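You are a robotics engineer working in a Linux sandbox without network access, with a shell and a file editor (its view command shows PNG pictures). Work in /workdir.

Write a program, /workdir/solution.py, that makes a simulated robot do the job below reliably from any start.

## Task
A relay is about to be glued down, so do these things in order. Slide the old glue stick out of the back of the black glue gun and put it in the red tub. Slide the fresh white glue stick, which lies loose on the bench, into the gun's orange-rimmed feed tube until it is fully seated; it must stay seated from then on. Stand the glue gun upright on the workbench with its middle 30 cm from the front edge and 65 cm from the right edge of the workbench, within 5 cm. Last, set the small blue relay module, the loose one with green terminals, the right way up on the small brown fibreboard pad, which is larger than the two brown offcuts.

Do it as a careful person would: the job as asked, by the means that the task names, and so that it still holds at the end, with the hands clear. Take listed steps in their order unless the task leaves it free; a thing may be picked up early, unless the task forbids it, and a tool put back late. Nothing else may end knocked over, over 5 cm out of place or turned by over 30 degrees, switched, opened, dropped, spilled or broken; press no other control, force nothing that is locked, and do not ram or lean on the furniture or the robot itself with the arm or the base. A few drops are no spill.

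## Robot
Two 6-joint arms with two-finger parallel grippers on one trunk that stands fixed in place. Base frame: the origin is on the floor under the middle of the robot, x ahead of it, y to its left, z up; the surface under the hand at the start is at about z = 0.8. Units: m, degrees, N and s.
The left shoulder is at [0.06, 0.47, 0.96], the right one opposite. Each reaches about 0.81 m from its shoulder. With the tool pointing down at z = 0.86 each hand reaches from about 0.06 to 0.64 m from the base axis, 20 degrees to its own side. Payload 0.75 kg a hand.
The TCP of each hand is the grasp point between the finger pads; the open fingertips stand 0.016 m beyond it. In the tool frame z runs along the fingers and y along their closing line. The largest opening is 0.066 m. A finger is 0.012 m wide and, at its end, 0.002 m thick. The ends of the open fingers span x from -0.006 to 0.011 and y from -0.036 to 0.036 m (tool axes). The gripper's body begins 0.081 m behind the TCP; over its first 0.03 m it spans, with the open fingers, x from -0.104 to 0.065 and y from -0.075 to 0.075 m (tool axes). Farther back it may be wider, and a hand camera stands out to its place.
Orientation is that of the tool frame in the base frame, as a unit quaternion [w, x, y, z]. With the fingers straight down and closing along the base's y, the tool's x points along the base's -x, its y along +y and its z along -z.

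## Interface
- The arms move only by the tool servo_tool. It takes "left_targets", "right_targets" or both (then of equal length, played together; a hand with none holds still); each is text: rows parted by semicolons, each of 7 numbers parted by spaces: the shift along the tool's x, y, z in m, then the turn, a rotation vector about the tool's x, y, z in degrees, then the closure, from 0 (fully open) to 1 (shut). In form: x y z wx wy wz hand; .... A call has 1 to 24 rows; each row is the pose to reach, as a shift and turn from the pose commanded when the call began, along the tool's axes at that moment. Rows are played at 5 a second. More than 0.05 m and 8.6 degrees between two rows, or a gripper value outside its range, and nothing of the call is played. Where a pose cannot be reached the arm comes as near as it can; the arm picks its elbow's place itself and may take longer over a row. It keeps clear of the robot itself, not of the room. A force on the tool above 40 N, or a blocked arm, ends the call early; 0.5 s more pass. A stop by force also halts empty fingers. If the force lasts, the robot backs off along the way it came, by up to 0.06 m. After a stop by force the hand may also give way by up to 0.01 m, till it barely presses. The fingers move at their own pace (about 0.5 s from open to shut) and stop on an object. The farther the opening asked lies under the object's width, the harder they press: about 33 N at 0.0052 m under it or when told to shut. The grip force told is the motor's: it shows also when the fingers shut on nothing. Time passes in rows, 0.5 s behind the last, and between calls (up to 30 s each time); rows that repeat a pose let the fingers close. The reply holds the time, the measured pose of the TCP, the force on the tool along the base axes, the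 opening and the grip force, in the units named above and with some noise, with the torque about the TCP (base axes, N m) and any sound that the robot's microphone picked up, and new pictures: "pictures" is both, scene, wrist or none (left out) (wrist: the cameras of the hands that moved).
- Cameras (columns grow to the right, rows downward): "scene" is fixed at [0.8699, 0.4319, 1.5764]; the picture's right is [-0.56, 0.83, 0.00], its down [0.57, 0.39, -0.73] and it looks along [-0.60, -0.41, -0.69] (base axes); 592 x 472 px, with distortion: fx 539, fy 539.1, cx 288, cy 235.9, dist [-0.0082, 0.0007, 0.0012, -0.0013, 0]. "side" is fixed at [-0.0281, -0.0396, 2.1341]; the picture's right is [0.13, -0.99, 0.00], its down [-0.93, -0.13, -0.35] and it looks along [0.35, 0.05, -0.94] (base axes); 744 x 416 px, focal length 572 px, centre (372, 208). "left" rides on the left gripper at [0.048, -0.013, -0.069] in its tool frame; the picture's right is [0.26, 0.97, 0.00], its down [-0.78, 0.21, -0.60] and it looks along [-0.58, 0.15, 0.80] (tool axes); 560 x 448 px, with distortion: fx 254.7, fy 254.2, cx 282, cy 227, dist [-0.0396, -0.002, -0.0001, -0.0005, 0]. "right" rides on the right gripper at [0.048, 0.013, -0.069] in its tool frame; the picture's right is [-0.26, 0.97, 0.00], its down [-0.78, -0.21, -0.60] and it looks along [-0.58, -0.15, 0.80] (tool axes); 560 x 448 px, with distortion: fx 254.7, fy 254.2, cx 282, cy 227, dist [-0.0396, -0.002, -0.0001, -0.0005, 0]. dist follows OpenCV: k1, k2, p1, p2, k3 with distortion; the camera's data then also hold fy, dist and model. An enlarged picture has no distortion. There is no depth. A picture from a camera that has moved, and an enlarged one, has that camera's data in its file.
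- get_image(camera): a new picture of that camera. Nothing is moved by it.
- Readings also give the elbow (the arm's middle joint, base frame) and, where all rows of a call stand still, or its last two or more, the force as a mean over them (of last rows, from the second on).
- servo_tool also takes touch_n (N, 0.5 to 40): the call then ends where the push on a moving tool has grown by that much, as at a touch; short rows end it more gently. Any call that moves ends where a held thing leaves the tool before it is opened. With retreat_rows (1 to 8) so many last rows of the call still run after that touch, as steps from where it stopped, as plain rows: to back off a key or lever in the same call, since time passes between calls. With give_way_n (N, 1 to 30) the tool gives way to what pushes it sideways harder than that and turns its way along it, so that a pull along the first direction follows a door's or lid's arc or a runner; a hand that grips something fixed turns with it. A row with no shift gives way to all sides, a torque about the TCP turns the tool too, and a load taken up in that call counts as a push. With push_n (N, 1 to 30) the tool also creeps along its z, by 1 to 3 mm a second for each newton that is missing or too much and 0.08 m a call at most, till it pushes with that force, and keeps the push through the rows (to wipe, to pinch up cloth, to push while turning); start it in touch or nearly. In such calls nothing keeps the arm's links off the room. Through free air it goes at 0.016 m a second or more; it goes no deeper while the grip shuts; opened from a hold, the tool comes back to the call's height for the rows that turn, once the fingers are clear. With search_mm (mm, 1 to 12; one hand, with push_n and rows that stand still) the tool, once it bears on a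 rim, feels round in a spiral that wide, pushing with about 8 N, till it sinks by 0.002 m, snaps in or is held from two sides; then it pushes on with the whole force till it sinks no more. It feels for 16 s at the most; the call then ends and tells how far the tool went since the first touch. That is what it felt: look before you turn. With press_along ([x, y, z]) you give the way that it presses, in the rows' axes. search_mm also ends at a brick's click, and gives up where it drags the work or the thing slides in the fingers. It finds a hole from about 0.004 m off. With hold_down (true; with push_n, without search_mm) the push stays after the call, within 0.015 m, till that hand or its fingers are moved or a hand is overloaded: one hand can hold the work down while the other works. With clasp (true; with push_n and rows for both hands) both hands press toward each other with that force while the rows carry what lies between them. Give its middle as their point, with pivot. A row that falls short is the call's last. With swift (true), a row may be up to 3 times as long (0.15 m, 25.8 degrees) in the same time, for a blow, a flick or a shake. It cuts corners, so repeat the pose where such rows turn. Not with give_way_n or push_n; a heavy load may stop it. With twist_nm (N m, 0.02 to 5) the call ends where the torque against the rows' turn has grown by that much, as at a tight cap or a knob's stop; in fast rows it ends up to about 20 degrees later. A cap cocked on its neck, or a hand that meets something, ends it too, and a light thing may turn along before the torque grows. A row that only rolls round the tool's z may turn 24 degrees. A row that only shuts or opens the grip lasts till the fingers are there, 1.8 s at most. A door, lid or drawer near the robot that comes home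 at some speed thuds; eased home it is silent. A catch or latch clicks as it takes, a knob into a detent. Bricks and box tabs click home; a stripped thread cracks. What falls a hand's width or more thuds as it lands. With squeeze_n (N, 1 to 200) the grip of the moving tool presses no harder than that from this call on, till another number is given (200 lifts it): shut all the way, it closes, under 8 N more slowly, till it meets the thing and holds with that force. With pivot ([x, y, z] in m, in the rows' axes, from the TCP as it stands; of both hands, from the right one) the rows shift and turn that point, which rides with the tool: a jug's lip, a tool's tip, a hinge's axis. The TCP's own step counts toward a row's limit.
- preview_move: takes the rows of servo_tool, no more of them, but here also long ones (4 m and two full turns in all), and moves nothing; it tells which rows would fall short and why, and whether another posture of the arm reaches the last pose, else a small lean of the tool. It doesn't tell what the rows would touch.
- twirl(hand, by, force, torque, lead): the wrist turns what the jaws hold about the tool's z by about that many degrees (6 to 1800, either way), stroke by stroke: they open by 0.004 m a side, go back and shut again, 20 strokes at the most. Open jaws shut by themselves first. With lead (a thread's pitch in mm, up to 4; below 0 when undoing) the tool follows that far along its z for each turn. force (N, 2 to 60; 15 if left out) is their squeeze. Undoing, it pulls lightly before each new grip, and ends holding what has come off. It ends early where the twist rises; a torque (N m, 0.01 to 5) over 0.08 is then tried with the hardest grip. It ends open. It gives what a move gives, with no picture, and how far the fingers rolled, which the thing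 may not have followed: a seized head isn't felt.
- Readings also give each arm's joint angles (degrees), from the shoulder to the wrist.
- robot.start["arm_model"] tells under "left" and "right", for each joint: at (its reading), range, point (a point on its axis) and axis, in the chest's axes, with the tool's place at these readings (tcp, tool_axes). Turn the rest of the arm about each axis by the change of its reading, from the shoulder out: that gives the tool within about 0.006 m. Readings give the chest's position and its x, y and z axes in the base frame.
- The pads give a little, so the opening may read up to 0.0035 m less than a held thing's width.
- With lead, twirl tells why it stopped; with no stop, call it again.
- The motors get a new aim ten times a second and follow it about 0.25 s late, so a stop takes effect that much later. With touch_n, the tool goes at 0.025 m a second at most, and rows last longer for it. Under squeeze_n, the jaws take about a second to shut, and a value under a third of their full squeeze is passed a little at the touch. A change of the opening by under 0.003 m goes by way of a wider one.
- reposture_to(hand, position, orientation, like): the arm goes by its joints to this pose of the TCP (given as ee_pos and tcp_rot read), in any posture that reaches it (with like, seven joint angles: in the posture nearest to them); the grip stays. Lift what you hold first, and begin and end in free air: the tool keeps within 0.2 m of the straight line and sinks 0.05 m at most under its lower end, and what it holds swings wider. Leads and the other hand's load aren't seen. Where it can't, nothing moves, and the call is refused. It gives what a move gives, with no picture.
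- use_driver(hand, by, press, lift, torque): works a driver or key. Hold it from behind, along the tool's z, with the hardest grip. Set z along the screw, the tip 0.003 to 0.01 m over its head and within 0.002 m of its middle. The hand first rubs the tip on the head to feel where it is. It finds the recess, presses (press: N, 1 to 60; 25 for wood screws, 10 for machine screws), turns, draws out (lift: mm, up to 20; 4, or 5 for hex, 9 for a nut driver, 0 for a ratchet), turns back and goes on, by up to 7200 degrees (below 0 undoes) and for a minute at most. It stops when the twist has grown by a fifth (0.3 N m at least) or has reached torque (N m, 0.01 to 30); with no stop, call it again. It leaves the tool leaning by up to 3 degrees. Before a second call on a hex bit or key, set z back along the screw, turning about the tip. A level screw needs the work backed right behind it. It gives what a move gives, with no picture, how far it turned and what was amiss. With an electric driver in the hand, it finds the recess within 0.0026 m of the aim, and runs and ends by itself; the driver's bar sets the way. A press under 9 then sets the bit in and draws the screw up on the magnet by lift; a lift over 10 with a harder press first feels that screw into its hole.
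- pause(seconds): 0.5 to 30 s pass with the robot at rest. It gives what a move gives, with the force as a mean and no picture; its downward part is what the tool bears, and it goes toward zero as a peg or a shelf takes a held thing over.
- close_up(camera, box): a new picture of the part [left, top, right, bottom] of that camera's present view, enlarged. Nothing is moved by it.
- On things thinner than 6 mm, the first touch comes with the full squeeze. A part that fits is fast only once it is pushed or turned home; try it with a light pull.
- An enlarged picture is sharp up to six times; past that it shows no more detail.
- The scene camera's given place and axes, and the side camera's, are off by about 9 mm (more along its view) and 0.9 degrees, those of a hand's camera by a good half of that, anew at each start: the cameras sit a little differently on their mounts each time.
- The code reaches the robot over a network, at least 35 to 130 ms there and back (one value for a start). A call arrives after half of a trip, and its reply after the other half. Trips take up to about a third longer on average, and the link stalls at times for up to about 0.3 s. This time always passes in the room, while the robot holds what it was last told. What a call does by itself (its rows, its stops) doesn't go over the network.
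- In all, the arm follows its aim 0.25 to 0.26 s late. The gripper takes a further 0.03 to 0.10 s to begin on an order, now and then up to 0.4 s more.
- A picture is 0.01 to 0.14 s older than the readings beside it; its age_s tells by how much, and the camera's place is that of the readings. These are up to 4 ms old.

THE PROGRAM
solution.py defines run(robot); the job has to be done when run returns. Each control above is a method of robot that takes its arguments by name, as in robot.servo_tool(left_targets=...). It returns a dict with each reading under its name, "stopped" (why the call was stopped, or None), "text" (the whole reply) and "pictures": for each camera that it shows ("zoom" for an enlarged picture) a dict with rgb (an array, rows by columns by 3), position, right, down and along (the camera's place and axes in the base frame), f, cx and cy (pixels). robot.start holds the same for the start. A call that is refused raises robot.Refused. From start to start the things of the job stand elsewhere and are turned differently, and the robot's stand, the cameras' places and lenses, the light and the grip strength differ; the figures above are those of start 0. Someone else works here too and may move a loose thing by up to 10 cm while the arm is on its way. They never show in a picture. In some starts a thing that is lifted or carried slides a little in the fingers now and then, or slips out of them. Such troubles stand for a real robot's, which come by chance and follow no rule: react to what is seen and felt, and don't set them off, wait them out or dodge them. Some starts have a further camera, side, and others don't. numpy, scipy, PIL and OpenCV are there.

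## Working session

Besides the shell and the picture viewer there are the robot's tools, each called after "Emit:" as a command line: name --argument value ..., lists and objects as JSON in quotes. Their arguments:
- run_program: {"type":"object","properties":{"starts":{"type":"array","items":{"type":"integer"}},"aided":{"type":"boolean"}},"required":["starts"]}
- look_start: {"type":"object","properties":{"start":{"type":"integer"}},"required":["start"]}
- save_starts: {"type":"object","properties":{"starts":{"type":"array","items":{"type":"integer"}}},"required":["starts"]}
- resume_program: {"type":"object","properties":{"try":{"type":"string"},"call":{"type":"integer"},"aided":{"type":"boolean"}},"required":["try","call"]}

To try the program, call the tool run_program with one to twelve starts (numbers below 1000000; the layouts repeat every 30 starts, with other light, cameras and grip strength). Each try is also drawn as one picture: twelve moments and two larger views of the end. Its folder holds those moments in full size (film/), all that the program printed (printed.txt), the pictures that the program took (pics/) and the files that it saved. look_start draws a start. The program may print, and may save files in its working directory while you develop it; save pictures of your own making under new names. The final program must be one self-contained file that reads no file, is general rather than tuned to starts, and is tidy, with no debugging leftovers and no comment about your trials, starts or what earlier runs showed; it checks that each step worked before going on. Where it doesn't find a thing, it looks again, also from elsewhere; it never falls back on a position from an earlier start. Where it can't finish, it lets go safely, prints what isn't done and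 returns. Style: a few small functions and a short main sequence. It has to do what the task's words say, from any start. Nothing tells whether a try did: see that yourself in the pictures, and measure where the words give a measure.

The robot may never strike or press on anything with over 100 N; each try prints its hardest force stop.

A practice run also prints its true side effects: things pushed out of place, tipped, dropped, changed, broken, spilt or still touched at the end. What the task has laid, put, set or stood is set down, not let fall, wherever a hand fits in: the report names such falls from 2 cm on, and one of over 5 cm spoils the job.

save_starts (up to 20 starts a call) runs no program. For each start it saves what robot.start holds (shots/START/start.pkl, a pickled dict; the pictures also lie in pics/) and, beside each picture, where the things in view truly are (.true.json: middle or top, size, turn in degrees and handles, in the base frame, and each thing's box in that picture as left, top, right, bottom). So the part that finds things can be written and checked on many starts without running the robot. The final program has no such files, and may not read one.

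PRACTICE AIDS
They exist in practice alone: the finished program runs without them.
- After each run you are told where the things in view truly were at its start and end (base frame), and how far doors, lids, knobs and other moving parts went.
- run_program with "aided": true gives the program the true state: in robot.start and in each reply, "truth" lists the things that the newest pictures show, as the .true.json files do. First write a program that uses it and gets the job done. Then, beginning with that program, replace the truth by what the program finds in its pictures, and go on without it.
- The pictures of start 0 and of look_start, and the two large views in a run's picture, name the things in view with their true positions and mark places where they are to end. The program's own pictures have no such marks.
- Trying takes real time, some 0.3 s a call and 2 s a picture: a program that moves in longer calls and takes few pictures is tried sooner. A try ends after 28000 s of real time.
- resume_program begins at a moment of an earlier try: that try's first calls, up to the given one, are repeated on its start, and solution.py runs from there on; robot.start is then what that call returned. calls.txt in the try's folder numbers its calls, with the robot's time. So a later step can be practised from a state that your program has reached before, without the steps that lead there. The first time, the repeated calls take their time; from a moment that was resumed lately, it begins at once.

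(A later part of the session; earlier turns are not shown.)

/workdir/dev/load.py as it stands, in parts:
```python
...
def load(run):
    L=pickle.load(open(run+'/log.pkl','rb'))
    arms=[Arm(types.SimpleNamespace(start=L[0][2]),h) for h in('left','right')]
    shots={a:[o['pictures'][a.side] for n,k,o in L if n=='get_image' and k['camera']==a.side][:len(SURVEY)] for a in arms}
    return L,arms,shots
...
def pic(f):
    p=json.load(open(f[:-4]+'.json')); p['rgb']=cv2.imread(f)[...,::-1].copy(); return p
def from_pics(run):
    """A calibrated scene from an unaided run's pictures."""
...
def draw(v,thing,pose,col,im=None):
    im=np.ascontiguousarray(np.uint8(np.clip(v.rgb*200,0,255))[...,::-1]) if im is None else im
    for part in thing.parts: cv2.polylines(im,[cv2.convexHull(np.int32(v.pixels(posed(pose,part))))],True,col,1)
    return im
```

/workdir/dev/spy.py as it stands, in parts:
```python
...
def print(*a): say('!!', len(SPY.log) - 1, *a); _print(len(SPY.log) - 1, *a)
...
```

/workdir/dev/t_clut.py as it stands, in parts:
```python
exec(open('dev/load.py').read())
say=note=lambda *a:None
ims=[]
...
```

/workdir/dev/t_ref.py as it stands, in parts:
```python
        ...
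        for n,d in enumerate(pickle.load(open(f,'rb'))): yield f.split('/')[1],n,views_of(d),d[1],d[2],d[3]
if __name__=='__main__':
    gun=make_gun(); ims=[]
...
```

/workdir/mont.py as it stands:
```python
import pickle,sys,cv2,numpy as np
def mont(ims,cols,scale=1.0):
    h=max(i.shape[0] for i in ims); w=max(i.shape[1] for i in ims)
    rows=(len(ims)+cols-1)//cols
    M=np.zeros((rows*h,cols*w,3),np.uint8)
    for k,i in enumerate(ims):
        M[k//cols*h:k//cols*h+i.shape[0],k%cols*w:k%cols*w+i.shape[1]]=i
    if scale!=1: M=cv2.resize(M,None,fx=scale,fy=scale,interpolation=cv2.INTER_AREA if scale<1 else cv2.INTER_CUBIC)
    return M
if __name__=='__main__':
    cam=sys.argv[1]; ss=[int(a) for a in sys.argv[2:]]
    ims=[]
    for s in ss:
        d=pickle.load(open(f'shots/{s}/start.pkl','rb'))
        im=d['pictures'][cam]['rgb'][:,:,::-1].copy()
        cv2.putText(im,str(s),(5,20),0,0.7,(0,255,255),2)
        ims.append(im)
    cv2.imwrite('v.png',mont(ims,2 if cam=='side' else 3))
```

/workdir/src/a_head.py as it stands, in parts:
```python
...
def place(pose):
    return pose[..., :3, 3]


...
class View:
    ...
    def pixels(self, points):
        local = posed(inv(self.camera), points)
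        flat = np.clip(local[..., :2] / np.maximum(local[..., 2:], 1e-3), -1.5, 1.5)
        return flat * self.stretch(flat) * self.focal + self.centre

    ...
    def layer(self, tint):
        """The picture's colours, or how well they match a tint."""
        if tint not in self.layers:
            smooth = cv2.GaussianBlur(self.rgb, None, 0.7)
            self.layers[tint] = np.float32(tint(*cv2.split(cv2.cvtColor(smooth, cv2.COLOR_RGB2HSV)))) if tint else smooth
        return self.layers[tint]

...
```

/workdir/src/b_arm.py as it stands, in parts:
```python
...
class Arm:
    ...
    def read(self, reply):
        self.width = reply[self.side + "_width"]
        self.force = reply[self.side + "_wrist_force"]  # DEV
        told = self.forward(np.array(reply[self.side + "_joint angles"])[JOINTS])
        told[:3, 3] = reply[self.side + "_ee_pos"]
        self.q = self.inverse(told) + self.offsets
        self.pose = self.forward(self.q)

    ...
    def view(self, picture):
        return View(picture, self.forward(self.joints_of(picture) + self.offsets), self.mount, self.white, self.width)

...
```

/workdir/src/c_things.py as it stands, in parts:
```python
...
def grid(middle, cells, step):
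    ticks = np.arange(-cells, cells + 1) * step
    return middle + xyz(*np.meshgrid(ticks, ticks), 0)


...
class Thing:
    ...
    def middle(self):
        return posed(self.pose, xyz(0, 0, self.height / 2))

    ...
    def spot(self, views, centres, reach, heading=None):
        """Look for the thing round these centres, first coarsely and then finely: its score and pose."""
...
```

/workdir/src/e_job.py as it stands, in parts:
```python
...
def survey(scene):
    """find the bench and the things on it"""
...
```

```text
truly, at the end (base frame, m): hot glue stick middle [0.299, -0.241, 0.806], turned 84.0 degrees; spent cell tub middle [0.297, -0.237, 0.82], turned -66.0 degrees; hot glue stick middle [0.516, -0.08, 0.903], turned -179.0 degrees; glue gun feed tube top [0.485, -0.08, 0.864], turned -29.0 degrees; glue gun middle [0.511, -0.08, 0.858], turned -180.0 degrees; workbench middle [0.67, 0.16, 0.4], turned -90.0 degrees; relay module middle [0.417, 0.107, 0.814], turned -96.0 degrees; fibreboard mounting pad middle [0.417, 0.108, 0.803], turned -112.0 degrees; cap middle [0.365, -0.55, 0.929], turned -90.0 degrees; bottle of rinse water middle [0.365, -0.55, 0.868], turned -90.0 degrees; flux cleaning toothbrush middle [0.275, -0.6, 0.808], turned -82.0 degrees; lab beaker middle [0.38, -0.655, 0.847], turned -90.0 degrees; fibreboard offcut middle [0.53, 0.5, 0.801], turned -20.0 degrees; load switch middle [0.538, 0.35, 0.824], turned to -12.0 degrees (shut -12.0, open 12.0); charge switch middle [0.538, 0.305, 0.824], turned to -12.0 degrees (shut -12.0, open 12.0); test button middle [0.566, -0.289, 0.823], slid to -0.0 (shut 0.0, open 0.002)
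truly, parts that move: test button slides from 0 (shut) to 2 (open) mm: -0 at the start, -0 to -0 on the way, -0 at the end; fan test button slides from 0 (shut) to 2 (open) mm: -0 at the start, -0 to -0 on the way, -0 at the end; tester bay spring slides from -2 (shut) to 1 (open) mm: -1.6 at the start, -1.6 to -1.6 on the way, -1.6 at the end; speed dial turns from 0 (shut) to 240 (open) degrees: 0 at the start, 0 to 0 on the way, 0 at the end; glue gun trigger turns from 0 (shut) to 16 (open) degrees: -0 at the start, -0 to -0 on the way, -0 at the end; charge switch turns from -12 (shut) to 12 (open) degrees: -12 at the start, -12 to -12 on the way, -12 at the end; load switch turns from -12 (shut) to 12 (open) degrees: -12 at the start, -12 to -12 on the way, -12 at the end; front holder bay spring slides from -2 (shut) to 1 (open) mm: -0.1 at the start, -0.1 to -0.1 on the way, -0.1 at the end

start 430015: the program ran to its end; ended at 604 s after 354 calls; force stops 0; side effects: none; picture: runs/040_start430015/film.png
truly, at the start (base frame, m): hot glue stick middle [0.621, 0.096, 0.904], turned 113.0 degrees; spent cell tub middle [0.37, -0.244, 0.82], turned -167.0 degrees; hot glue stick middle [0.414, -0.029, 0.804], turned -166.0 degrees; glue gun feed tube top [0.608, 0.125, 0.866], turned -96.0 degrees; glue gun middle [0.619, 0.101, 0.86], turned 113.0 degrees; workbench middle [0.67, 0.21, 0.4], turned -90.0 degrees; relay module middle [0.343, 0.085, 0.808], turned 9.0 degrees; fibreboard mounting pad middle [0.418, 0.268, 0.803], turned -121.0 degrees; fan test button middle [0.538, 0.248, 0.825], slid to -0.0 (shut 0.0, open 0.002); speed dial middle [0.538, 0.305, 0.829], turned to 0.0 degrees (shut 0.0, open 240.0); charge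 switch middle [0.538, 0.355, 0.824], turned to -12.0 degrees (shut -12.0, open 12.0); red motor wire middle [0.607, 0.243, 0.838]; battery board middle [0.59, 0.285, 0.822], turned -90.0 degrees; load switch middle [0.538, 0.4, 0.824], turned to -12.0 degrees (shut -12.0, open 12.0); black battery wire middle [0.626, 0.247, 0.831]; black current sensor link wire middle [0.612, 0.24, 0.81]
truly, at the end (base frame, m): hot glue stick middle [0.37, -0.241, 0.806], turned 45.0 degrees; spent cell tub middle [0.37, -0.244, 0.82], turned -167.0 degrees; hot glue stick middle [0.517, -0.03, 0.903], turned -5.0 degrees; glue gun feed tube top [0.485, -0.027, 0.864], turned -34.0 degrees; glue gun middle [0.512, -0.03, 0.858], turned 174.0 degrees; workbench middle [0.67, 0.21, 0.4], turned -90.0 degrees; relay module middle [0.421, 0.269, 0.814], turned 89.0 degrees; fibreboard mounting pad middle [0.418, 0.268, 0.803], turned -121.0 degrees; cap middle [0.365, -0.5, 0.929], turned -90.0 degrees; bottle of rinse water middle [0.365, -0.5, 0.868], turned -90.0 degrees; flux cleaning toothbrush middle [0.275, -0.55, 0.808], turned -82.0 degrees; lab beaker middle [0.38, -0.605, 0.847], turned -90.0 degrees; load switch middle [0.538, 0.4, 0.824], turned to -12.0 degrees (shut -12.0, open 12.0); charge switch middle [0.538, 0.355, 0.824], turned to -12.0 degrees (shut -12.0, open 12.0); fibreboard offcut middle [0.53, 0.55, 0.801], turned -20.0 degrees; speed dial middle [0.538, 0.305, 0.829], turned to 0.0 degrees (shut 0.0, open 240.0)
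truly, parts that move: fan test button slides from 0 (shut) to 2 (open) mm: -0 at the start, -0 to -0 on the way, -0 at the end; speed dial turns from 0 (shut) to 240 (open) degrees: 0 at the start, 0 to 0 on the way, 0 at the end; charge switch turns from -12 (shut) to 12 (open) degrees: -12 at the start, -12 to -12 on the way, -12 at the end; load switch turns from -12 (shut) to 12 (open) degrees: -12 at the start, -12 to -12 on the way, -12 at the end; test button slides from 0 (shut) to 2 (open) mm: -0 at the start, -0 to -0 on the way, -0 at the end; glue gun trigger turns from 0 (shut) to 16 (open) degrees: -0 at the start, -0 to -0 on the way, -0 at the end; front holder bay spring slides from -2 (shut) to 1 (open) mm: -0.1 at the start, -0.1 to -0.1 on the way, -0.1 at the end; tester bay spring slides from -2 (shut) to 1 (open) mm: -1.6 at the start, -1.6 to -1.6 on the way, -1.6 at the end
While trying to set the relay the right way up on the pad: the relay is not before the fingers

start 301762: the program ran to its end; ended at 594 s after 335 calls; force stops 0; side effects: none; picture: runs/040_start301762/film.png
truly, at the start (base frame, m): hot glue stick middle [0.621, 0.096, 0.904], turned 113.0 degrees; spent cell tub middle [0.438, -0.278, 0.82], turned -85.0 degrees; hot glue stick middle [0.426, -0.094, 0.804], turned 76.0 degrees; glue gun feed tube top [0.608, 0.125, 0.866], turned -96.0 degrees; glue gun middle [0.619, 0.101, 0.86], turned 113.0 degrees; workbench middle [0.67, 0.21, 0.4], turned -90.0 degrees; relay module middle [0.305, -0.133, 0.808], turned 155.0 degrees; fibreboard mounting pad middle [0.391, 0.204, 0.803], turned -101.0 degrees; fan test button middle [0.538, 0.248, 0.825], slid to -0.0 (shut 0.0, open 0.002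); test button middle [0.566, -0.239, 0.823], slid to -0.0 (shut 0.0, open 0.002); speed dial middle [0.538, 0.305, 0.829], turned to 0.0 degrees (shut 0.0, open 240.0); cell tester middle [0.579, -0.21, 0.815], turned -90.0 degrees; red motor wire middle [0.607, 0.243, 0.838]; charge switch middle [0.538, 0.355, 0.824], turned to -12.0 degrees (shut -12.0, open 12.0); glue gun trigger middle [0.618, 0.102, 0.839], turned to -0.0 degrees (shut 0.0, open 16.0); battery board middle [0.59, 0.285, 0.822], turned -90.0 degrees
truly, at the end (base frame, m): hot glue stick middle [0.439, -0.278, 0.806], turned 128.0 degrees; spent cell tub middle [0.438, -0.278, 0.82], turned -85.0 degrees; hot glue stick middle [0.518, -0.031, 0.903], turned 177.0 degrees; glue gun feed tube top [0.487, -0.029, 0.864], turned -32.0 degrees; glue gun middle [0.513, -0.031, 0.858], turned 176.0 degrees; workbench middle [0.67, 0.21, 0.4], turned -90.0 degrees; relay module middle [0.392, 0.204, 0.814], turned 168.0 degrees; fibreboard mounting pad middle [0.391, 0.204, 0.803], turned -101.0 degrees; cap middle [0.365, -0.5, 0.929], turned -90.0 degrees; bottle of rinse water middle [0.365, -0.5, 0.868], turned -90.0 degrees; flux cleaning toothbrush middle [0.275, -0.55, 0.808], turned -82.0 degrees; lab beaker middle [0.38, -0.605, 0.847], turned -90.0 degrees; load switch middle [0.538, 0.4, 0.824], turned to -12.0 degrees (shut -12.0, open 12.0); charge switch middle [0.538, 0.355, 0.824], turned to -12.0 degrees (shut -12.0, open 12.0); fibreboard offcut middle [0.53, 0.55, 0.801], turned -20.0 degrees; speed dial middle [0.538, 0.305, 0.829], turned to 0.0 degrees (shut 0.0, open 240.0)
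truly, parts that move: fan test button slides from 0 (shut) to 2 (open) mm: -0 at the start, -0 to -0 on the way, -0 at the end; test button slides from 0 (shut) to 2 (open) mm: -0 at the start, -0 to -0 on the way, -0 at the end; speed dial turns from 0 (shut) to 240 (open) degrees: 0 at the start, 0 to 0 on the way, 0 at the end; charge switch turns from -12 (shut) to 12 (open) degrees: -12 at the start, -12 to -12 on the way, -12 at the end; glue gun trigger turns from 0 (shut) to 16 (open) degrees: -0 at the start, -0 to -0 on the way, -0 at the end; load switch turns from -12 (shut) to 12 (open) degrees: -12 at the start, -12 to -12 on the way, -12 at the end; back holder bay spring slides from -2 (shut) to 1 (open) mm: -0.1 at the start, -0.1 to -0.1 on the way, -0.1 at the end; tester bay spring slides from -2 (shut) to 1 (open) mm: -1.6 at the start, -1.6 to -1.6 on the way, -1.6 at the end

start 305247: the program ran to its end; ended at 770 s after 439 calls; force stops 0; side effects: none; picture: runs/040_start305247/film.png
truly, at the start (base frame, m): hot glue stick middle [0.621, 0.046, 0.904], turned 113.0 degrees; spent cell tub middle [0.36, -0.257, 0.82], turned 0.0 degrees; hot glue stick middle [0.373, -0.121, 0.804], turned 89.0 degrees; glue gun feed tube top [0.608, 0.075, 0.866], turned -96.0 degrees; glue gun middle [0.619, 0.051, 0.86], turned 113.0 degrees; workbench middle [0.67, 0.16, 0.4], turned -90.0 degrees; relay module middle [0.284, -0.153, 0.808], turned -95.0 degrees; fibreboard mounting pad middle [0.362, 0.041, 0.803], turned -79.0 degrees; test button middle [0.566, -0.289, 0.823], slid to -0.0 (shut 0.0, open 0.002); cap middle [0.365, -0.55, 0.929], turned -90.0 degrees; cell tester middle [0.579, -0.26, 0.815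], turned -90.0 degrees; fan test button middle [0.538, 0.198, 0.825], slid to -0.0 (shut 0.0, open 0.002); tester bay spring middle [0.605, -0.292, 0.822], slid to -0.0016 (shut -0.002, open 0.001); speed dial middle [0.538, 0.255, 0.829], turned to 0.0 degrees (shut 0.0, open 240.0); bottle of rinse water middle [0.365, -0.55, 0.868], turned -90.0 degrees; glue gun trigger middle [0.618, 0.052, 0.839], turned to -0.0 degrees (shut 0.0, open 16.0)
truly, at the end (base frame, m): hot glue stick middle [0.358, -0.258, 0.806], turned -33.0 degrees; spent cell tub middle [0.36, -0.257, 0.82], turned 0.0 degrees; hot glue stick middle [0.373, -0.121, 0.804], turned 89.0 degrees; glue gun feed tube top [0.487, 0.02, 0.864], turned -52.0 degrees; glue gun middle [0.511, 0.01, 0.858], turned 157.0 degrees; workbench middle [0.67, 0.16, 0.4], turned -90.0 degrees; relay module middle [0.284, -0.153, 0.808], turned -95.0 degrees; fibreboard mounting pad middle [0.362, 0.041, 0.803], turned -79.0 degrees; cap middle [0.365, -0.55, 0.929], turned -90.0 degrees; bottle of rinse water middle [0.365, -0.55, 0.868], turned -90.0 degrees; flux cleaning toothbrush middle [0.275, -0.6, 0.808], turned -82.0 degrees; lab beaker middle [0.38, -0.655, 0.847], turned -90.0 degrees; fibreboard offcut middle [0.53, 0.5, 0.801], turned -20.0 degrees; load switch middle [0.538, 0.35, 0.824], turned to -12.0 degrees (shut -12.0, open 12.0); charge switch middle [0.538, 0.305, 0.824], turned to -12.0 degrees (shut -12.0, open 12.0); speed dial middle [0.538, 0.255, 0.829], turned to 0.0 degrees (shut 0.0, open 240.0)
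truly, parts that move: test button slides from 0 (shut) to 2 (open) mm: -0 at the start, -0 to -0 on the way, -0 at the end; fan test button slides from 0 (shut) to 2 (open) mm: -0 at the start, -0 to -0 on the way, -0 at the end; tester bay spring slides from -2 (shut) to 1 (open) mm: -1.6 at the start, -1.6 to -1.6 on the way, -1.6 at the end; speed dial turns from 0 (shut) to 240 (open) degrees: 0 at the start, 0 to 0 on the way, 0 at the end; glue gun trigger turns from 0 (shut) to 16 (open) degrees: -0 at the start, -0 to -0 on the way, -0 at the end; load switch turns from -12 (shut) to 12 (open) degrees: -12 at the start, -12 to -12 on the way, -12 at the end; charge switch turns from -12 (shut) to 12 (open) degrees: -12 at the start, -12 to -12 on the way, -12 at the end; centre holder bay spring slides from -2 (shut) to 1 (open) mm: -0.1 at the start, -0.1 to -0.1 on the way, -0.1 at the end
While trying to slide the fresh stick into the feed tube until it is seated: the fresh stick is not before the fingers
While trying to slide the fresh stick into the feed tube until it is seated: the fresh stick is not before the fingers
While trying to slide the fresh stick into the feed tube until it is seated: the fresh stick is not before the fingers
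While trying to slide the fresh stick into the feed tube until it is seated: the fresh stick is not before the fingers
While trying to slide the fresh stick into the feed tube until it is seated: the fresh stick is not before the fingers
While trying to slide the fresh stick into the feed tube until it is seated: the fresh stick is not before the fingers
While trying to slide the fresh stick into the feed tube until it is seated: the fresh stick is not before the fingers
While trying to slide the fresh stick into the feed tube until it is seated: the fresh stick is not before the fingers
While trying to slide the fresh stick into the feed tube until it is seated: the fresh stick is not before the fingers
While trying to slide the fresh stick into the feed tube until it is seated: the fresh stick is not before the fingers
Not done: slide the fresh stick into the feed tube until it is seated
Not done: stand the glue gun at its place with the fresh stick still seated
Not done: set the relay the right way up on the pad

start 505910: the program ran to its end; ended at 662 s after 371 calls; force stops 0; side effects: none; picture: runs/040_start505910/film.png
truly, at the start (base frame, m): hot glue stick middle [0.621, 0.096, 0.904], turned 113.0 degrees; spent cell tub middle [0.426, -0.331, 0.82], turned -69.0 degrees; hot glue stick middle [0.516, 0.002, 0.804], turned -88.0 degrees; glue gun feed tube top [0.608, 0.125, 0.866], turned -96.0 degrees; glue gun middle [0.619, 0.101, 0.86], turned 113.0 degrees; workbench middle [0.67, 0.21, 0.4], turned -90.0 degrees; relay module middle [0.245, -0.038, 0.808], turned 45.0 degrees; fibreboard mounting pad middle [0.346, 0.22, 0.803], turned 56.0 degrees; wired circuit board middle [0.61, 0.7, 0.81], turned -84.0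 degrees; heatproof board middle [0.61, 0.69, 0.802], turned -90.0 degrees; reel of solder middle [0.628, 0.86, 0.814], turned -90.0 degrees; test button middle [0.566, -0.239, 0.823], slid to -0.0 (shut 0.0, open 0.002); cap middle [0.365, -0.5, 0.929], turned -90.0 degrees; cell tester middle [0.579, -0.21, 0.815], turned -90.0 degrees; soldering iron lead middle [0.622, 0.959, 0.806]; load switch middle [0.538, 0.4, 0.824], turned to -12.0 degrees (shut -12.0, open 12.0)
truly, at the end (base frame, m): hot glue stick middle [0.428, -0.329, 0.806], turned 80.0 degrees; spent cell tub middle [0.426, -0.33, 0.82], turned -69.0 degrees; hot glue stick middle [0.517, -0.031, 0.903], turned -2.0 degrees; glue gun feed tube top [0.486, -0.031, 0.864], turned -30.0 degrees; glue gun middle [0.512, -0.031, 0.858], turned 179.0 degrees; workbench middle [0.67, 0.21, 0.4], turned -90.0 degrees; relay module middle [0.347, 0.219, 0.814], turned -65.0 degrees; fibreboard mounting pad middle [0.346, 0.22, 0.803], turned 56.0 degrees; cap middle [0.365, -0.5, 0.929], turned -90.0 degrees; bottle of rinse water middle [0.365, -0.5, 0.868], turned -90.0 degrees; flux cleaning toothbrush middle [0.275, -0.55, 0.808], turned -82.0 degrees; lab beaker middle [0.38, -0.605, 0.847], turned -90.0 degrees; load switch middle [0.538, 0.4, 0.824], turned to -12.0 degrees (shut -12.0, open 12.0); charge switch middle [0.538, 0.355, 0.824], turned to -12.0 degrees (shut -12.0, open 12.0); speed dial middle [0.538, 0.305, 0.829], turned to 0.0 degrees (shut 0.0, open 240.0); fan test button middle [0.538, 0.248, 0.825], slid to -0.0 (shut 0.0, open 0.002)
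truly, parts that move: test button slides from 0 (shut) to 2 (open) mm: -0 at the start, -0 to -0 on the way, -0 at the end; load switch turns from -12 (shut) to 12 (open) degrees: -12 at the start, -12 to -12 on the way, -12 at the end; charge switch turns from -12 (shut) to 12 (open) degrees: -12 at the start, -12 to -12 on the way, -12 at the end; speed dial turns from 0 (shut) to 240 (open) degrees: 0 at the start, 0 to 0 on the way, 0 at the end; fan test button slides from 0 (shut) to 2 (open) mm: -0 at the start, -0 to -0 on the way, -0 at the end; glue gun trigger turns from 0 (shut) to 16 (open) degrees: -0 at the start, -0 to -0 on the way, -0 at the end; back holder bay spring slides from -2 (shut) to 1 (open) mm: -0.1 at the start, -0.1 to -0.1 on the way, -0.1 at the end; tester bay spring slides from -2 (shut) to 1 (open) mm: -1.6 at the start, -1.6 to -1.6 on the way, -1.6 at the end

start 511816: the program ran to its end; ended at 661 s after 370 calls; force stops 0; side effects: none; picture: runs/040_start511816/film.png
truly, at the start (base frame, m): hot glue stick middle [0.621, 0.146, 0.904], turned 113.0 degrees; spent cell tub middle [0.402, -0.215, 0.82], turned 121.0 degrees; hot glue stick middle [0.46, 0.02, 0.804], turned -81.0 degrees; glue gun feed tube top [0.608, 0.175, 0.866], turned -96.0 degrees; glue gun middle [0.619, 0.151, 0.86], turned 113.0 degrees; workbench middle [0.67, 0.26, 0.4], turned -90.0 degrees; relay module middle [0.383, 0.102, 0.808], turned -23.0 degrees; fibreboard mounting pad middle [0.421, 0.285, 0.803], turned -97.0 degrees; fan test button middle [0.538, 0.298, 0.825], slid to -0.0 (shut 0.0, open 0.002); speed dial middle [0.538, 0.355, 0.829], turned to 0.0 degrees (shut 0.0, open 240.0); charge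 switch middle [0.538, 0.405, 0.824], turned to -12.0 degrees (shut -12.0, open 12.0); red motor wire middle [0.608, 0.293, 0.838]; battery board middle [0.59, 0.335, 0.822], turned -90.0 degrees; load switch middle [0.538, 0.45, 0.824], turned to -12.0 degrees (shut -12.0, open 12.0); glue gun trigger middle [0.618, 0.152, 0.839], turned to -0.0 degrees (shut 0.0, open 16.0); black battery wire middle [0.626, 0.297, 0.831]
truly, at the end (base frame, m): hot glue stick middle [0.402, -0.214, 0.806], turned 90.0 degrees; spent cell tub middle [0.402, -0.215, 0.82], turned 121.0 degrees; hot glue stick middle [0.519, 0.027, 0.903], turned 6.0 degrees; glue gun feed tube top [0.488, 0.024, 0.864], turned -23.0 degrees; glue gun middle [0.514, 0.027, 0.858], turned -174.0 degrees; workbench middle [0.67, 0.26, 0.4], turned -90.0 degrees; relay module middle [0.422, 0.285, 0.814], turned 8.0 degrees; fibreboard mounting pad middle [0.421, 0.285, 0.803], turned -97.0 degrees; cap middle [0.365, -0.45, 0.929], turned -90.0 degrees; bottle of rinse water middle [0.365, -0.45, 0.868], turned -90.0 degrees; lab beaker middle [0.38, -0.555, 0.847], turned -90.0 degrees; flux cleaning toothbrush middle [0.275, -0.5, 0.808], turned -82.0 degrees; load switch middle [0.538, 0.45, 0.824], turned to -12.0 degrees (shut -12.0, open 12.0); charge switch middle [0.538, 0.405, 0.824], turned to -12.0 degrees (shut -12.0, open 12.0); speed dial middle [0.538, 0.355, 0.829], turned to 0.0 degrees (shut 0.0, open 240.0); fan test button middle [0.538, 0.298, 0.825], slid to -0.0 (shut 0.0, open 0.002)
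truly, parts that move: fan test button slides from 0 (shut) to 2 (open) mm: -0 at the start, -0 to -0 on the way, -0 at the end; speed dial turns from 0 (shut) to 240 (open) degrees: 0 at the start, 0 to 0 on the way, 0 at the end; charge switch turns from -12 (shut) to 12 (open) degrees: -12 at the start, -12 to -12 on the way, -12 at the end; load switch turns from -12 (shut) to 12 (open) degrees: -12 at the start, -12 to -12 on the way, -12 at the end; glue gun trigger turns from 0 (shut) to 16 (open) degrees: -0 at the start, -0 to -0 on the way, -0 at the end; test button slides from 0 (shut) to 2 (open) mm: -0 at the start, -0 to -0 on the way, -0 at the end; tester bay spring slides from -2 (shut) to 1 (open) mm: -1.6 at the start, -1.6 to -1.6 on the way, -1.6 at the end; motor shaft turns from 0 (shut) to 360 (open) degrees: 0 at the start, 0 to 0 on the way, 0 at the end

start 463020: the program ran to its end; ended at 780 s after 445 calls; force stops 0; side effects: none; picture: runs/040_start463020/film.png
truly, at the start (base frame, m): hot glue stick middle [0.621, 0.146, 0.904], turned 113.0 degrees; spent cell tub middle [0.355, -0.232, 0.82], turned 10.0 degrees; hot glue stick middle [0.468, 0.108, 0.804], turned -130.0 degrees; glue gun feed tube top [0.608, 0.175, 0.866], turned -96.0 degrees; glue gun middle [0.619, 0.151, 0.86], turned 113.0 degrees; workbench middle [0.67, 0.26, 0.4], turned -90.0 degrees; relay module middle [0.27, -0.076, 0.808], turned 162.0 degrees; fibreboard mounting pad middle [0.345, 0.289, 0.803], turned -96.0 degrees; fan test button middle [0.538, 0.298, 0.825], slid to -0.0 (shut 0.0, open 0.002); glue gun trigger middle [0.618, 0.152, 0.839], turned to -0.0 degrees (shut 0.0, open 16.0); speed dial middle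 [0.538, 0.355, 0.829], turned to 0.0 degrees (shut 0.0, open 240.0); red motor wire middle [0.608, 0.293, 0.838]; lithium cell with the torn sleeve middle [0.626, 0.226, 0.814], turned 92.0 degrees; charge switch middle [0.538, 0.405, 0.824], turned to -12.0 degrees (shut -12.0, open 12.0); battery board middle [0.59, 0.335, 0.822], turned -90.0 degrees; black current sensor link wire middle [0.612, 0.29, 0.81]
truly, at the end (base frame, m): hot glue stick middle [0.352, -0.241, 0.806], turned -21.0 degrees; spent cell tub middle [0.355, -0.232, 0.82], turned 10.0 degrees; hot glue stick middle [0.521, 0.018, 0.903], turned -3.0 degrees; glue gun feed tube top [0.49, 0.019, 0.864], turned -31.0 degrees; glue gun middle [0.517, 0.018, 0.858], turned 178.0 degrees; workbench middle [0.67, 0.26, 0.4], turned -90.0 degrees; relay module middle [0.345, 0.287, 0.814], turned 131.0 degrees; fibreboard mounting pad middle [0.346, 0.288, 0.803], turned -96.0 degrees; cap middle [0.365, -0.45, 0.929], turned -90.0 degrees; bottle of rinse water middle [0.365, -0.45, 0.868], turned -90.0 degrees; lab beaker middle [0.38, -0.555, 0.847], turned -90.0 degrees; flux cleaning toothbrush middle [0.275, -0.5, 0.808], turned -82.0 degrees; load switch middle [0.538, 0.45, 0.824], turned to -12.0 degrees (shut -12.0, open 12.0); charge switch middle [0.538, 0.405, 0.824], turned to -12.0 degrees (shut -12.0, open 12.0); speed dial middle [0.538, 0.355, 0.829], turned to 0.0 degrees (shut 0.0, open 240.0); fan test button middle [0.538, 0.298, 0.825], slid to -0.0 (shut 0.0, open 0.002)
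truly, parts that move: fan test button slides from 0 (shut) to 2 (open) mm: -0 at the start, -0 to -0 on the way, -0 at the end; glue gun trigger turns from 0 (shut) to 16 (open) degrees: -0 at the start, -0 to -0 on the way, -0 at the end; speed dial turns from 0 (shut) to 240 (open) degrees: 0 at the start, 0 to 0 on the way, 0 at the end; charge switch turns from -12 (shut) to 12 (open) degrees: -12 at the start, -12 to -12 on the way, -12 at the end; load switch turns from -12 (shut) to 12 (open) degrees: -12 at the start, -12 to -12 on the way, -12 at the end; test button slides from 0 (shut) to 2 (open) mm: -0 at the start, -0 to -0 on the way, -0 at the end; tester bay spring slides from -2 (shut) to 1 (open) mm: -1.6 at the start, -1.6 to -1.6 on the way, -1.6 at the end; centre holder bay spring slides from -2 (shut) to 1 (open) mm: -0.1 at the start, -0.1 to -0.1 on the way, -0.1 at the end

start 463664: the program ran to its end; ended at 916 s after 550 calls; force stops 0; side effects: none; picture: runs/040_start463664/film.png
truly, at the start (base frame, m): hot glue stick middle [0.671, 0.146, 0.904], turned 113.0 degrees; spent cell tub middle [0.45, -0.174, 0.82], turned 71.0 degrees; hot glue stick middle [0.38, 0.045, 0.804], turned 174.0 degrees; glue gun feed tube top [0.658, 0.175, 0.866], turned -96.0 degrees; glue gun middle [0.669, 0.151, 0.86], turned 113.0 degrees; workbench middle [0.72, 0.26, 0.4], turned -90.0 degrees; relay module middle [0.286, 0.028, 0.808], turned 72.0 degrees; fibreboard mounting pad middle [0.358, 0.312, 0.803], turned -113.0 degrees; fan test button middle [0.588, 0.298, 0.825], slid to -0.0 (shut 0.0, open 0.002); test button middle [0.616, -0.189, 0.823], slid to -0.0 (shut 0.0, open 0.002); cell tester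 middle [0.629, -0.16, 0.815], turned -90.0 degrees; speed dial middle [0.588, 0.355, 0.829], turned to 0.0 degrees (shut 0.0, open 240.0); cap middle [0.415, -0.45, 0.929], turned -90.0 degrees
truly, at the end (base frame, m): hot glue stick middle [0.449, -0.173, 0.806], turned -79.0 degrees; spent cell tub middle [0.45, -0.174, 0.82], turned 71.0 degrees; hot glue stick middle [0.568, 0.019, 0.903], turned -1.0 degrees; glue gun feed tube top [0.537, 0.019, 0.864], turned -30.0 degrees; glue gun middle [0.563, 0.019, 0.858], turned 179.0 degrees; workbench middle [0.72, 0.26, 0.4], turned -90.0 degrees; relay module middle [0.357, 0.315, 0.814], turned -113.0 degrees; fibreboard mounting pad middle [0.359, 0.312, 0.803], turned -113.0 degrees; cap middle [0.415, -0.45, 0.929], turned -90.0 degrees; bottle of rinse water middle [0.415, -0.45, 0.868], turned -90.0 degrees; flux cleaning toothbrush middle [0.325, -0.5, 0.808], turned -82.0 degrees; lab beaker middle [0.43, -0.555, 0.847], turned -90.0 degrees; charge switch middle [0.588, 0.405, 0.824], turned to -12.0 degrees (shut -12.0, open 12.0); speed dial middle [0.588, 0.355, 0.829], turned to 0.0 degrees (shut 0.0, open 240.0)
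truly, parts that move: fan test button slides from 0 (shut) to 2 (open) mm: -0 at the start, -0 to -0 on the way, -0 at the end; test button slides from 0 (shut) to 2 (open) mm: -0 at the start, -0 to -0 on the way, -0 at the end; speed dial turns from 0 (shut) to 240 (open) degrees: 0 at the start, 0 to 0 on the way, 0 at the end; load switch turns from -12 (shut) to 12 (open) degrees: -12 at the start, -12 to -12 on the way, -12 at the end; charge switch turns from -12 (shut) to 12 (open) degrees: -12 at the start, -12 to -12 on the way, -12 at the end; glue gun trigger turns from 0 (shut) to 16 (open) degrees: -0 at the start, -0 to -0 on the way, -0 at the end; tester bay spring slides from -2 (shut) to 1 (open) mm: -1.6 at the start, -1.6 to -1.6 on the way, -1.6 at the end; front holder bay spring slides from -2 (shut) to 1 (open) mm: -0.1 at the start, -0.1 to -0.1 on the way, -0.1 at the end

start 584377: the program ran to its end; ended at 730 s after 434 calls; force stops 0; side effects: none; picture: runs/040_start584377/film.png
truly, at the start (base frame, m): hot glue stick middle [0.621, 0.046, 0.904], turned 113.0 degrees; spent cell tub middle [0.444, -0.344, 0.82], turned -45.0 degrees; hot glue stick middle [0.421, -0.054, 0.804], turned -50.0 degrees; glue gun feed tube top [0.608, 0.075, 0.866], turned -96.0 degrees; glue gun middle [0.619, 0.051, 0.86], turned 113.0 degrees; workbench middle [0.67, 0.16, 0.4], turned -90.0 degrees; relay module middle [0.254, -0.017, 0.808], turned 116.0 degrees; fibreboard mounting pad middle [0.308, 0.22, 0.803], turned -116.0 degrees; test button middle [0.566, -0.289, 0.823], slid to -0.0 (shut 0.0, open 0.002); cell tester middle [0.58, -0.26, 0.815], turned -90.0 degrees; fan test button middle [0.538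, 0.198, 0.825], slid to -0.0 (shut 0.0, open 0.002); speed dial middle [0.538, 0.255, 0.829], turned to 0.0 degrees (shut 0.0, open 240.0); glue gun trigger middle [0.618, 0.052, 0.839], turned to -0.0 degrees (shut 0.0, open 16.0); cap middle [0.365, -0.55, 0.929], turned -90.0 degrees; charge switch middle [0.538, 0.305, 0.824], turned to -12.0 degrees (shut -12.0, open 12.0)
truly, at the end (base frame, m): hot glue stick middle [0.444, -0.341, 0.806], turned 104.0 degrees; spent cell tub middle [0.444, -0.343, 0.82], turned -45.0 degrees; hot glue stick middle [0.421, -0.054, 0.804], turned -50.0 degrees; glue gun feed tube top [0.366, 0.063, 0.864], turned -48.0 degrees; glue gun middle [0.391, 0.054, 0.858], turned 161.0 degrees; workbench middle [0.67, 0.16, 0.4], turned -90.0 degrees; relay module middle [0.254, -0.017, 0.808], turned 116.0 degrees; fibreboard mounting pad middle [0.308, 0.22, 0.803], turned -116.0 degrees; cap middle [0.365, -0.55, 0.929], turned -90.0 degrees; bottle of rinse water middle [0.365, -0.55, 0.868], turned -90.0 degrees; flux cleaning toothbrush middle [0.275, -0.6, 0.808], turned -82.0 degrees; lab beaker middle [0.38, -0.655, 0.847], turned -90.0 degrees; fibreboard offcut middle [0.53, 0.5, 0.801], turned -20.0 degrees; load switch middle [0.538, 0.35, 0.824], turned to -12.0 degrees (shut -12.0, open 12.0); charge switch middle [0.538, 0.305, 0.824], turned to -12.0 degrees (shut -12.0, open 12.0); speed dial middle [0.538, 0.255, 0.829], turned to 0.0 degrees (shut 0.0, open 240.0)
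truly, parts that move: test button slides from 0 (shut) to 2 (open) mm: -0 at the start, -0 to -0 on the way, -0 at the end; fan test button slides from 0 (shut) to 2 (open) mm: -0 at the start, -0 to -0 on the way, -0 at the end; speed dial turns from 0 (shut) to 240 (open) degrees: 0 at the start, 0 to 0 on the way, 0 at the end; glue gun trigger turns from 0 (shut) to 16 (open) degrees: -0 at the start, -0 to -0 on the way, -0 at the end; charge switch turns from -12 (shut) to 12 (open) degrees: -12 at the start, -12 to -12 on the way, -12 at the end; load switch turns from -12 (shut) to 12 (open) degrees: -12 at the start, -12 to -12 on the way, -12 at the end; centre holder bay spring slides from -2 (shut) to 1 (open) mm: -0.1 at the start, -0.1 to -0.1 on the way, -0.1 at the end; front holder bay spring slides from -2 (shut) to 1 (open) mm: -0.1 at the start, -0.1 to -0.1 on the way, -0.1 at the end
While trying to slide the fresh stick into the feed tube until it is seated: the fresh stick is not before the fingers
While trying to slide the fresh stick into the feed tube until it is seated: the fresh stick is not before the fingers
While trying to slide the fresh stick into the feed tube until it is seated: the fresh stick is not before the fingers
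While trying to slide the fresh stick into the feed tube until it is seated: the fresh stick is not before the fingers
While trying to slide the fresh stick into the feed tube until it is seated: the fresh stick is not before the fingers
While trying to slide the fresh stick into the feed tube until it is seated: the fresh stick is not before the fingers
While trying to slide the fresh stick into the feed tube until it is seated: the fresh stick is not before the fingers
While trying to slide the fresh stick into the feed tube until it is seated: the fresh stick is not before the fingers
While trying to slide the fresh stick into the feed tube until it is seated: the fresh stick is not before the fingers
While trying to slide the fresh stick into the feed tube until it is seated: the fresh stick is not before the fingers
Not done: slide the fresh stick into the feed tube until it is seated
Not done: stand the glue gun at its place with the fresh stick still seated
Not done: set the relay the right way up on the pad
```

```bash
cd /workdir && for s in 305247 584377 436418; do echo $s; ls runs/040_start$s/pics | grep png | sed 's/.png//' | tr '\n' ' '; echo; done
```

```text
305247
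000_left 000_right 000_scene 000_side 007_left 010_left 012_left 014_left 017_left 019_left 021_left 024_right 026_right 029_right 031_right 034_right 036_right 038_right 042_left 046_left 050_left 094_left 099_zoom 100_left 102_zoom 103_left 125_right 148_left 151_zoom 152_left 155_zoom 156_left 161_right 165_right 168_right 171_right 175_right 189_left 192_zoom 193_left 196_zoom 197_left 202_right 206_right 209_right 223_left 226_zoom 227_left 229_zoom 230_left 236_right 239_right 242_right 256_left 260_zoom 261_left 263_zoom 264_left 269_right 273_right 276_right 290_left 293_zoom 294_left 296_zoom 297_left 302_right 306_right 309_right 323_left 326_zoom 327_left 329_zoom 330_left 336_right 339_right 342_right 356_left 359_zoom 360_left 362_zoom 363_left 368_right 372_right 375_right 388_left 391_zoom 392_left 395_zoom 396_left 401_right 404_right 407_right 421_left 424_zoom 425_left 427_zoom 428_left 432_right 435_right 439_right 452_left 455_zoom 456_left 458_zoom 459_left 465_right 468_right 471_right 
584377
000_left 000_right 000_scene 000_side 007_left 010_left 012_left 014_left 017_left 019_left 021_left 024_right 026_right 029_right 031_right 034_right 036_right 038_right 042_left 046_left 050_left 094_left 099_zoom 100_left 102_zoom 103_left 125_right 147_left 151_zoom 152_left 154_zoom 155_left 161_right 164_right 167_right 171_right 174_right 188_left 192_zoom 193_left 195_zoom 196_left 200_right 204_right 207_right 221_left 224_zoom 225_left 227_zoom 228_left 233_right 236_right 239_right 253_left 257_zoom 258_left 260_zoom 261_left 266_right 270_right 273_right 287_left 290_zoom 291_left 293_zoom 294_left 298_right 302_right 305_right 319_left 322_zoom 323_left 325_zoom 326_left 330_right 333_right 337_right 350_left 354_zoom 355_left 357_zoom 358_left 362_right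 365_right 368_right 382_left 385_zoom 386_left 388_zoom 389_left 395_right 398_right 401_right 415_left 418_zoom 419_left 421_zoom 422_left 426_right 429_right 433_right 446_left 449_zoom 450_left 452_zoom 453_left 459_right 462_right 465_right 
436418
000_left 000_right 000_scene 000_side 007_left 010_left 012_left 014_left 017_left 019_left 021_left 024_right 026_right 029_right 031_right 034_right 036_right 038_right 042_left 047_right 052_left 056_left 093_left 096_left 139_right 143_zoom 144_right 146_zoom 147_right 165_right 186_right 189_zoom 190_right 192_zoom 193_right 196_right 199_right 204_left 207_left 210_left 226_zoom 228_zoom 239_zoom 241_zoom 261_zoom 265_zoom 277_right 280_zoom 281_right 283_zoom 284_right 287_right 290_right 294_right 331_right 334_zoom 335_right 337_zoom 338_right 343_left 347_left 350_left 353_left 383_left 386_left 390_left 393_left 423_left 426_left 429_left 438_left 441_left 444_left 448_right 452_zoom 453_right 455_zoom 456_right 
```

Emit:
save_starts --starts '[370729,436418,737303,424541,430015,301762,305247,505910,511816,463020,463664,584377]'

```text
shots/370729: start.pkl, pics/000_scene.true.json, pics/000_right.true.json, pics/000_left.true.json, pics/000_side.true.json
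shots/436418: start.pkl, pics/000_scene.true.json, pics/000_right.true.json, pics/000_left.true.json, pics/000_side.true.json
shots/737303: start.pkl, pics/000_scene.true.json, pics/000_right.true.json, pics/000_left.true.json, pics/000_side.true.json
shots/424541: start.pkl, pics/000_scene.true.json, pics/000_right.true.json, pics/000_left.true.json, pics/000_side.true.json
shots/430015: start.pkl, pics/000_scene.true.json, pics/000_right.true.json, pics/000_left.true.json, pics/000_side.true.json
shots/301762: start.pkl, pics/000_scene.true.json, pics/000_right.true.json, pics/000_left.true.json, pics/000_side.true.json
shots/305247: start.pkl, pics/000_scene.true.json, pics/000_right.true.json, pics/000_left.true.json, pics/000_side.true.json
shots/505910: start.pkl, pics/000_scene.true.json, pics/000_right.true.json, pics/000_left.true.json, pics/000_side.true.json
shots/511816: start.pkl, pics/000_scene.true.json, pics/000_right.true.json, pics/000_left.true.json, pics/000_side.true.json
shots/463020: start.pkl, pics/000_scene.true.json, pics/000_right.true.json, pics/000_left.true.json, pics/000_side.true.json
shots/463664: start.pkl, pics/000_scene.true.json, pics/000_right.true.json, pics/000_left.true.json, pics/000_side.true.json
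shots/584377: start.pkl, pics/000_scene.true.json, pics/000_right.true.json, pics/000_left.true.json, pics/000_side.true.json
```

View /workdir/runs/040_start436418/film.png

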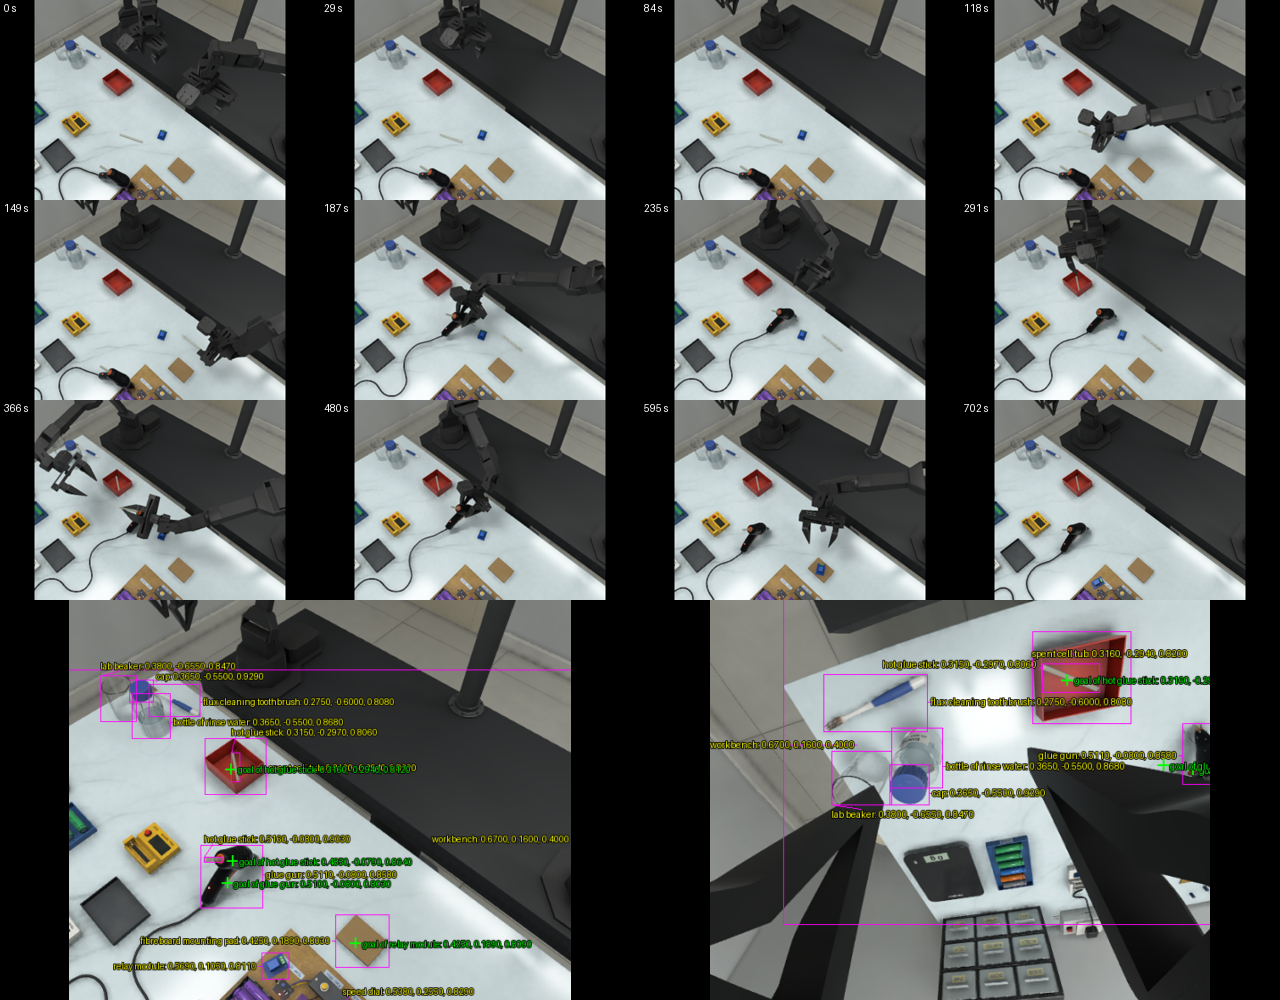

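```bash
cd /workdir && cat dev/t_clut.py; cat > dev/t_pad.py <<'E'
exec(open('dev/load.py').read())
say=note=lambda *a:None
def surveyed(run):
    global tour,calibrate
    sc,shots=from_pics(run); t,c=tour,calibrate
    tour=lambda a:shots; calibrate=lambda a,s:None
    try: survey(sc)
    finally: tour,calibrate=t,c
    return sc,shots
if __name__=='__main__':
    run='runs/040_start436418'; sc,shots=surveyed(run); ims=[]
    print(place(sc.pad.pose))
    for n in (343,383,386,390):
        v=sc.arms[0].view(pic(f'{run}/pics/{n}_left.png'))
        s,p=sc.pad.spot([v],grid(sc.pad.middle(),1,0.09).reshape(-1,3),0.045); s2,p2=sc.pad.spot([v],[sc.pad.middle()],0.02)
        print(n,round(s,2),place(p),round(s2,2),place(p2))
        im=draw(v,sc.pad,p,(0,0,255))
        for q in v.pixels(sc.things[-1].parts[0]): cv2.circle(im,tuple(map(int,q)),1,(0,255,0),-1)
        ims.append(im)
    for r,n in (('305247',175),('584377',174)):
        run='runs/040_start'+r; sc,_=from_pics(run); v=sc.arms[1].view(pic(f'{run}/pics/{n}_right.png'))
        ims+=[np.uint8(np.clip(v.rgb*200,0,255))[...,::-1].copy(), np.uint8(v.layer(ivory)*255)[...,None].repeat(3,2)]
    cv2.imwrite('v.png',mont(ims,4,0.7))
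E
python dev/t_pad.py
```

```text
exec(open('dev/load.py').read())
say=note=lambda *a:None
ims=[]
for run in sorted(glob.glob('runs/023*')+glob.glob('runs/024*')+glob.glob('runs/028*')+glob.glob('runs/036*')):
    sc,shots=from_pics(run); n=run.split('start')[1]
    for a in sc.arms: a.white=white_point(shots[a])
    views=[a.view(p) for a in sc.arms for p in shots[a]]
    top = sheet(bench_corner(views), np.arange(0.02, 0.6, 0.01), np.arange(0.02, 1.2, 0.01)); b=bareness(views, top)
    m=ndimage.binary_opening(b < 0.3, np.ones((2, 2)))
    im=cv2.cvtColor(np.uint8(255*b.T),cv2.COLOR_GRAY2BGR); im[m.T]=(0,0,200); im=cv2.resize(im,None,fx=2.2,fy=2.2,interpolation=0); cv2.putText(im,n,(5,12),0,0.45,(255,0,0),1); ims.append(im)
cv2.imwrite('v.png',mont(ims,7,1))
[0.42 0.19 0.8 ]
343 0.85 [0.42 0.19 0.8 ] 0.85 [0.42 0.19 0.8 ]
383 0.6 [0.57 0.11 0.8 ] 0.59 [0.42 0.19 0.8 ]
386 0.61 [0.57 0.11 0.8 ] 0.59 [0.42 0.19 0.8 ]
390 0.6 [0.42 0.19 0.8 ] 0.6 [0.42 0.19 0.8 ]
```

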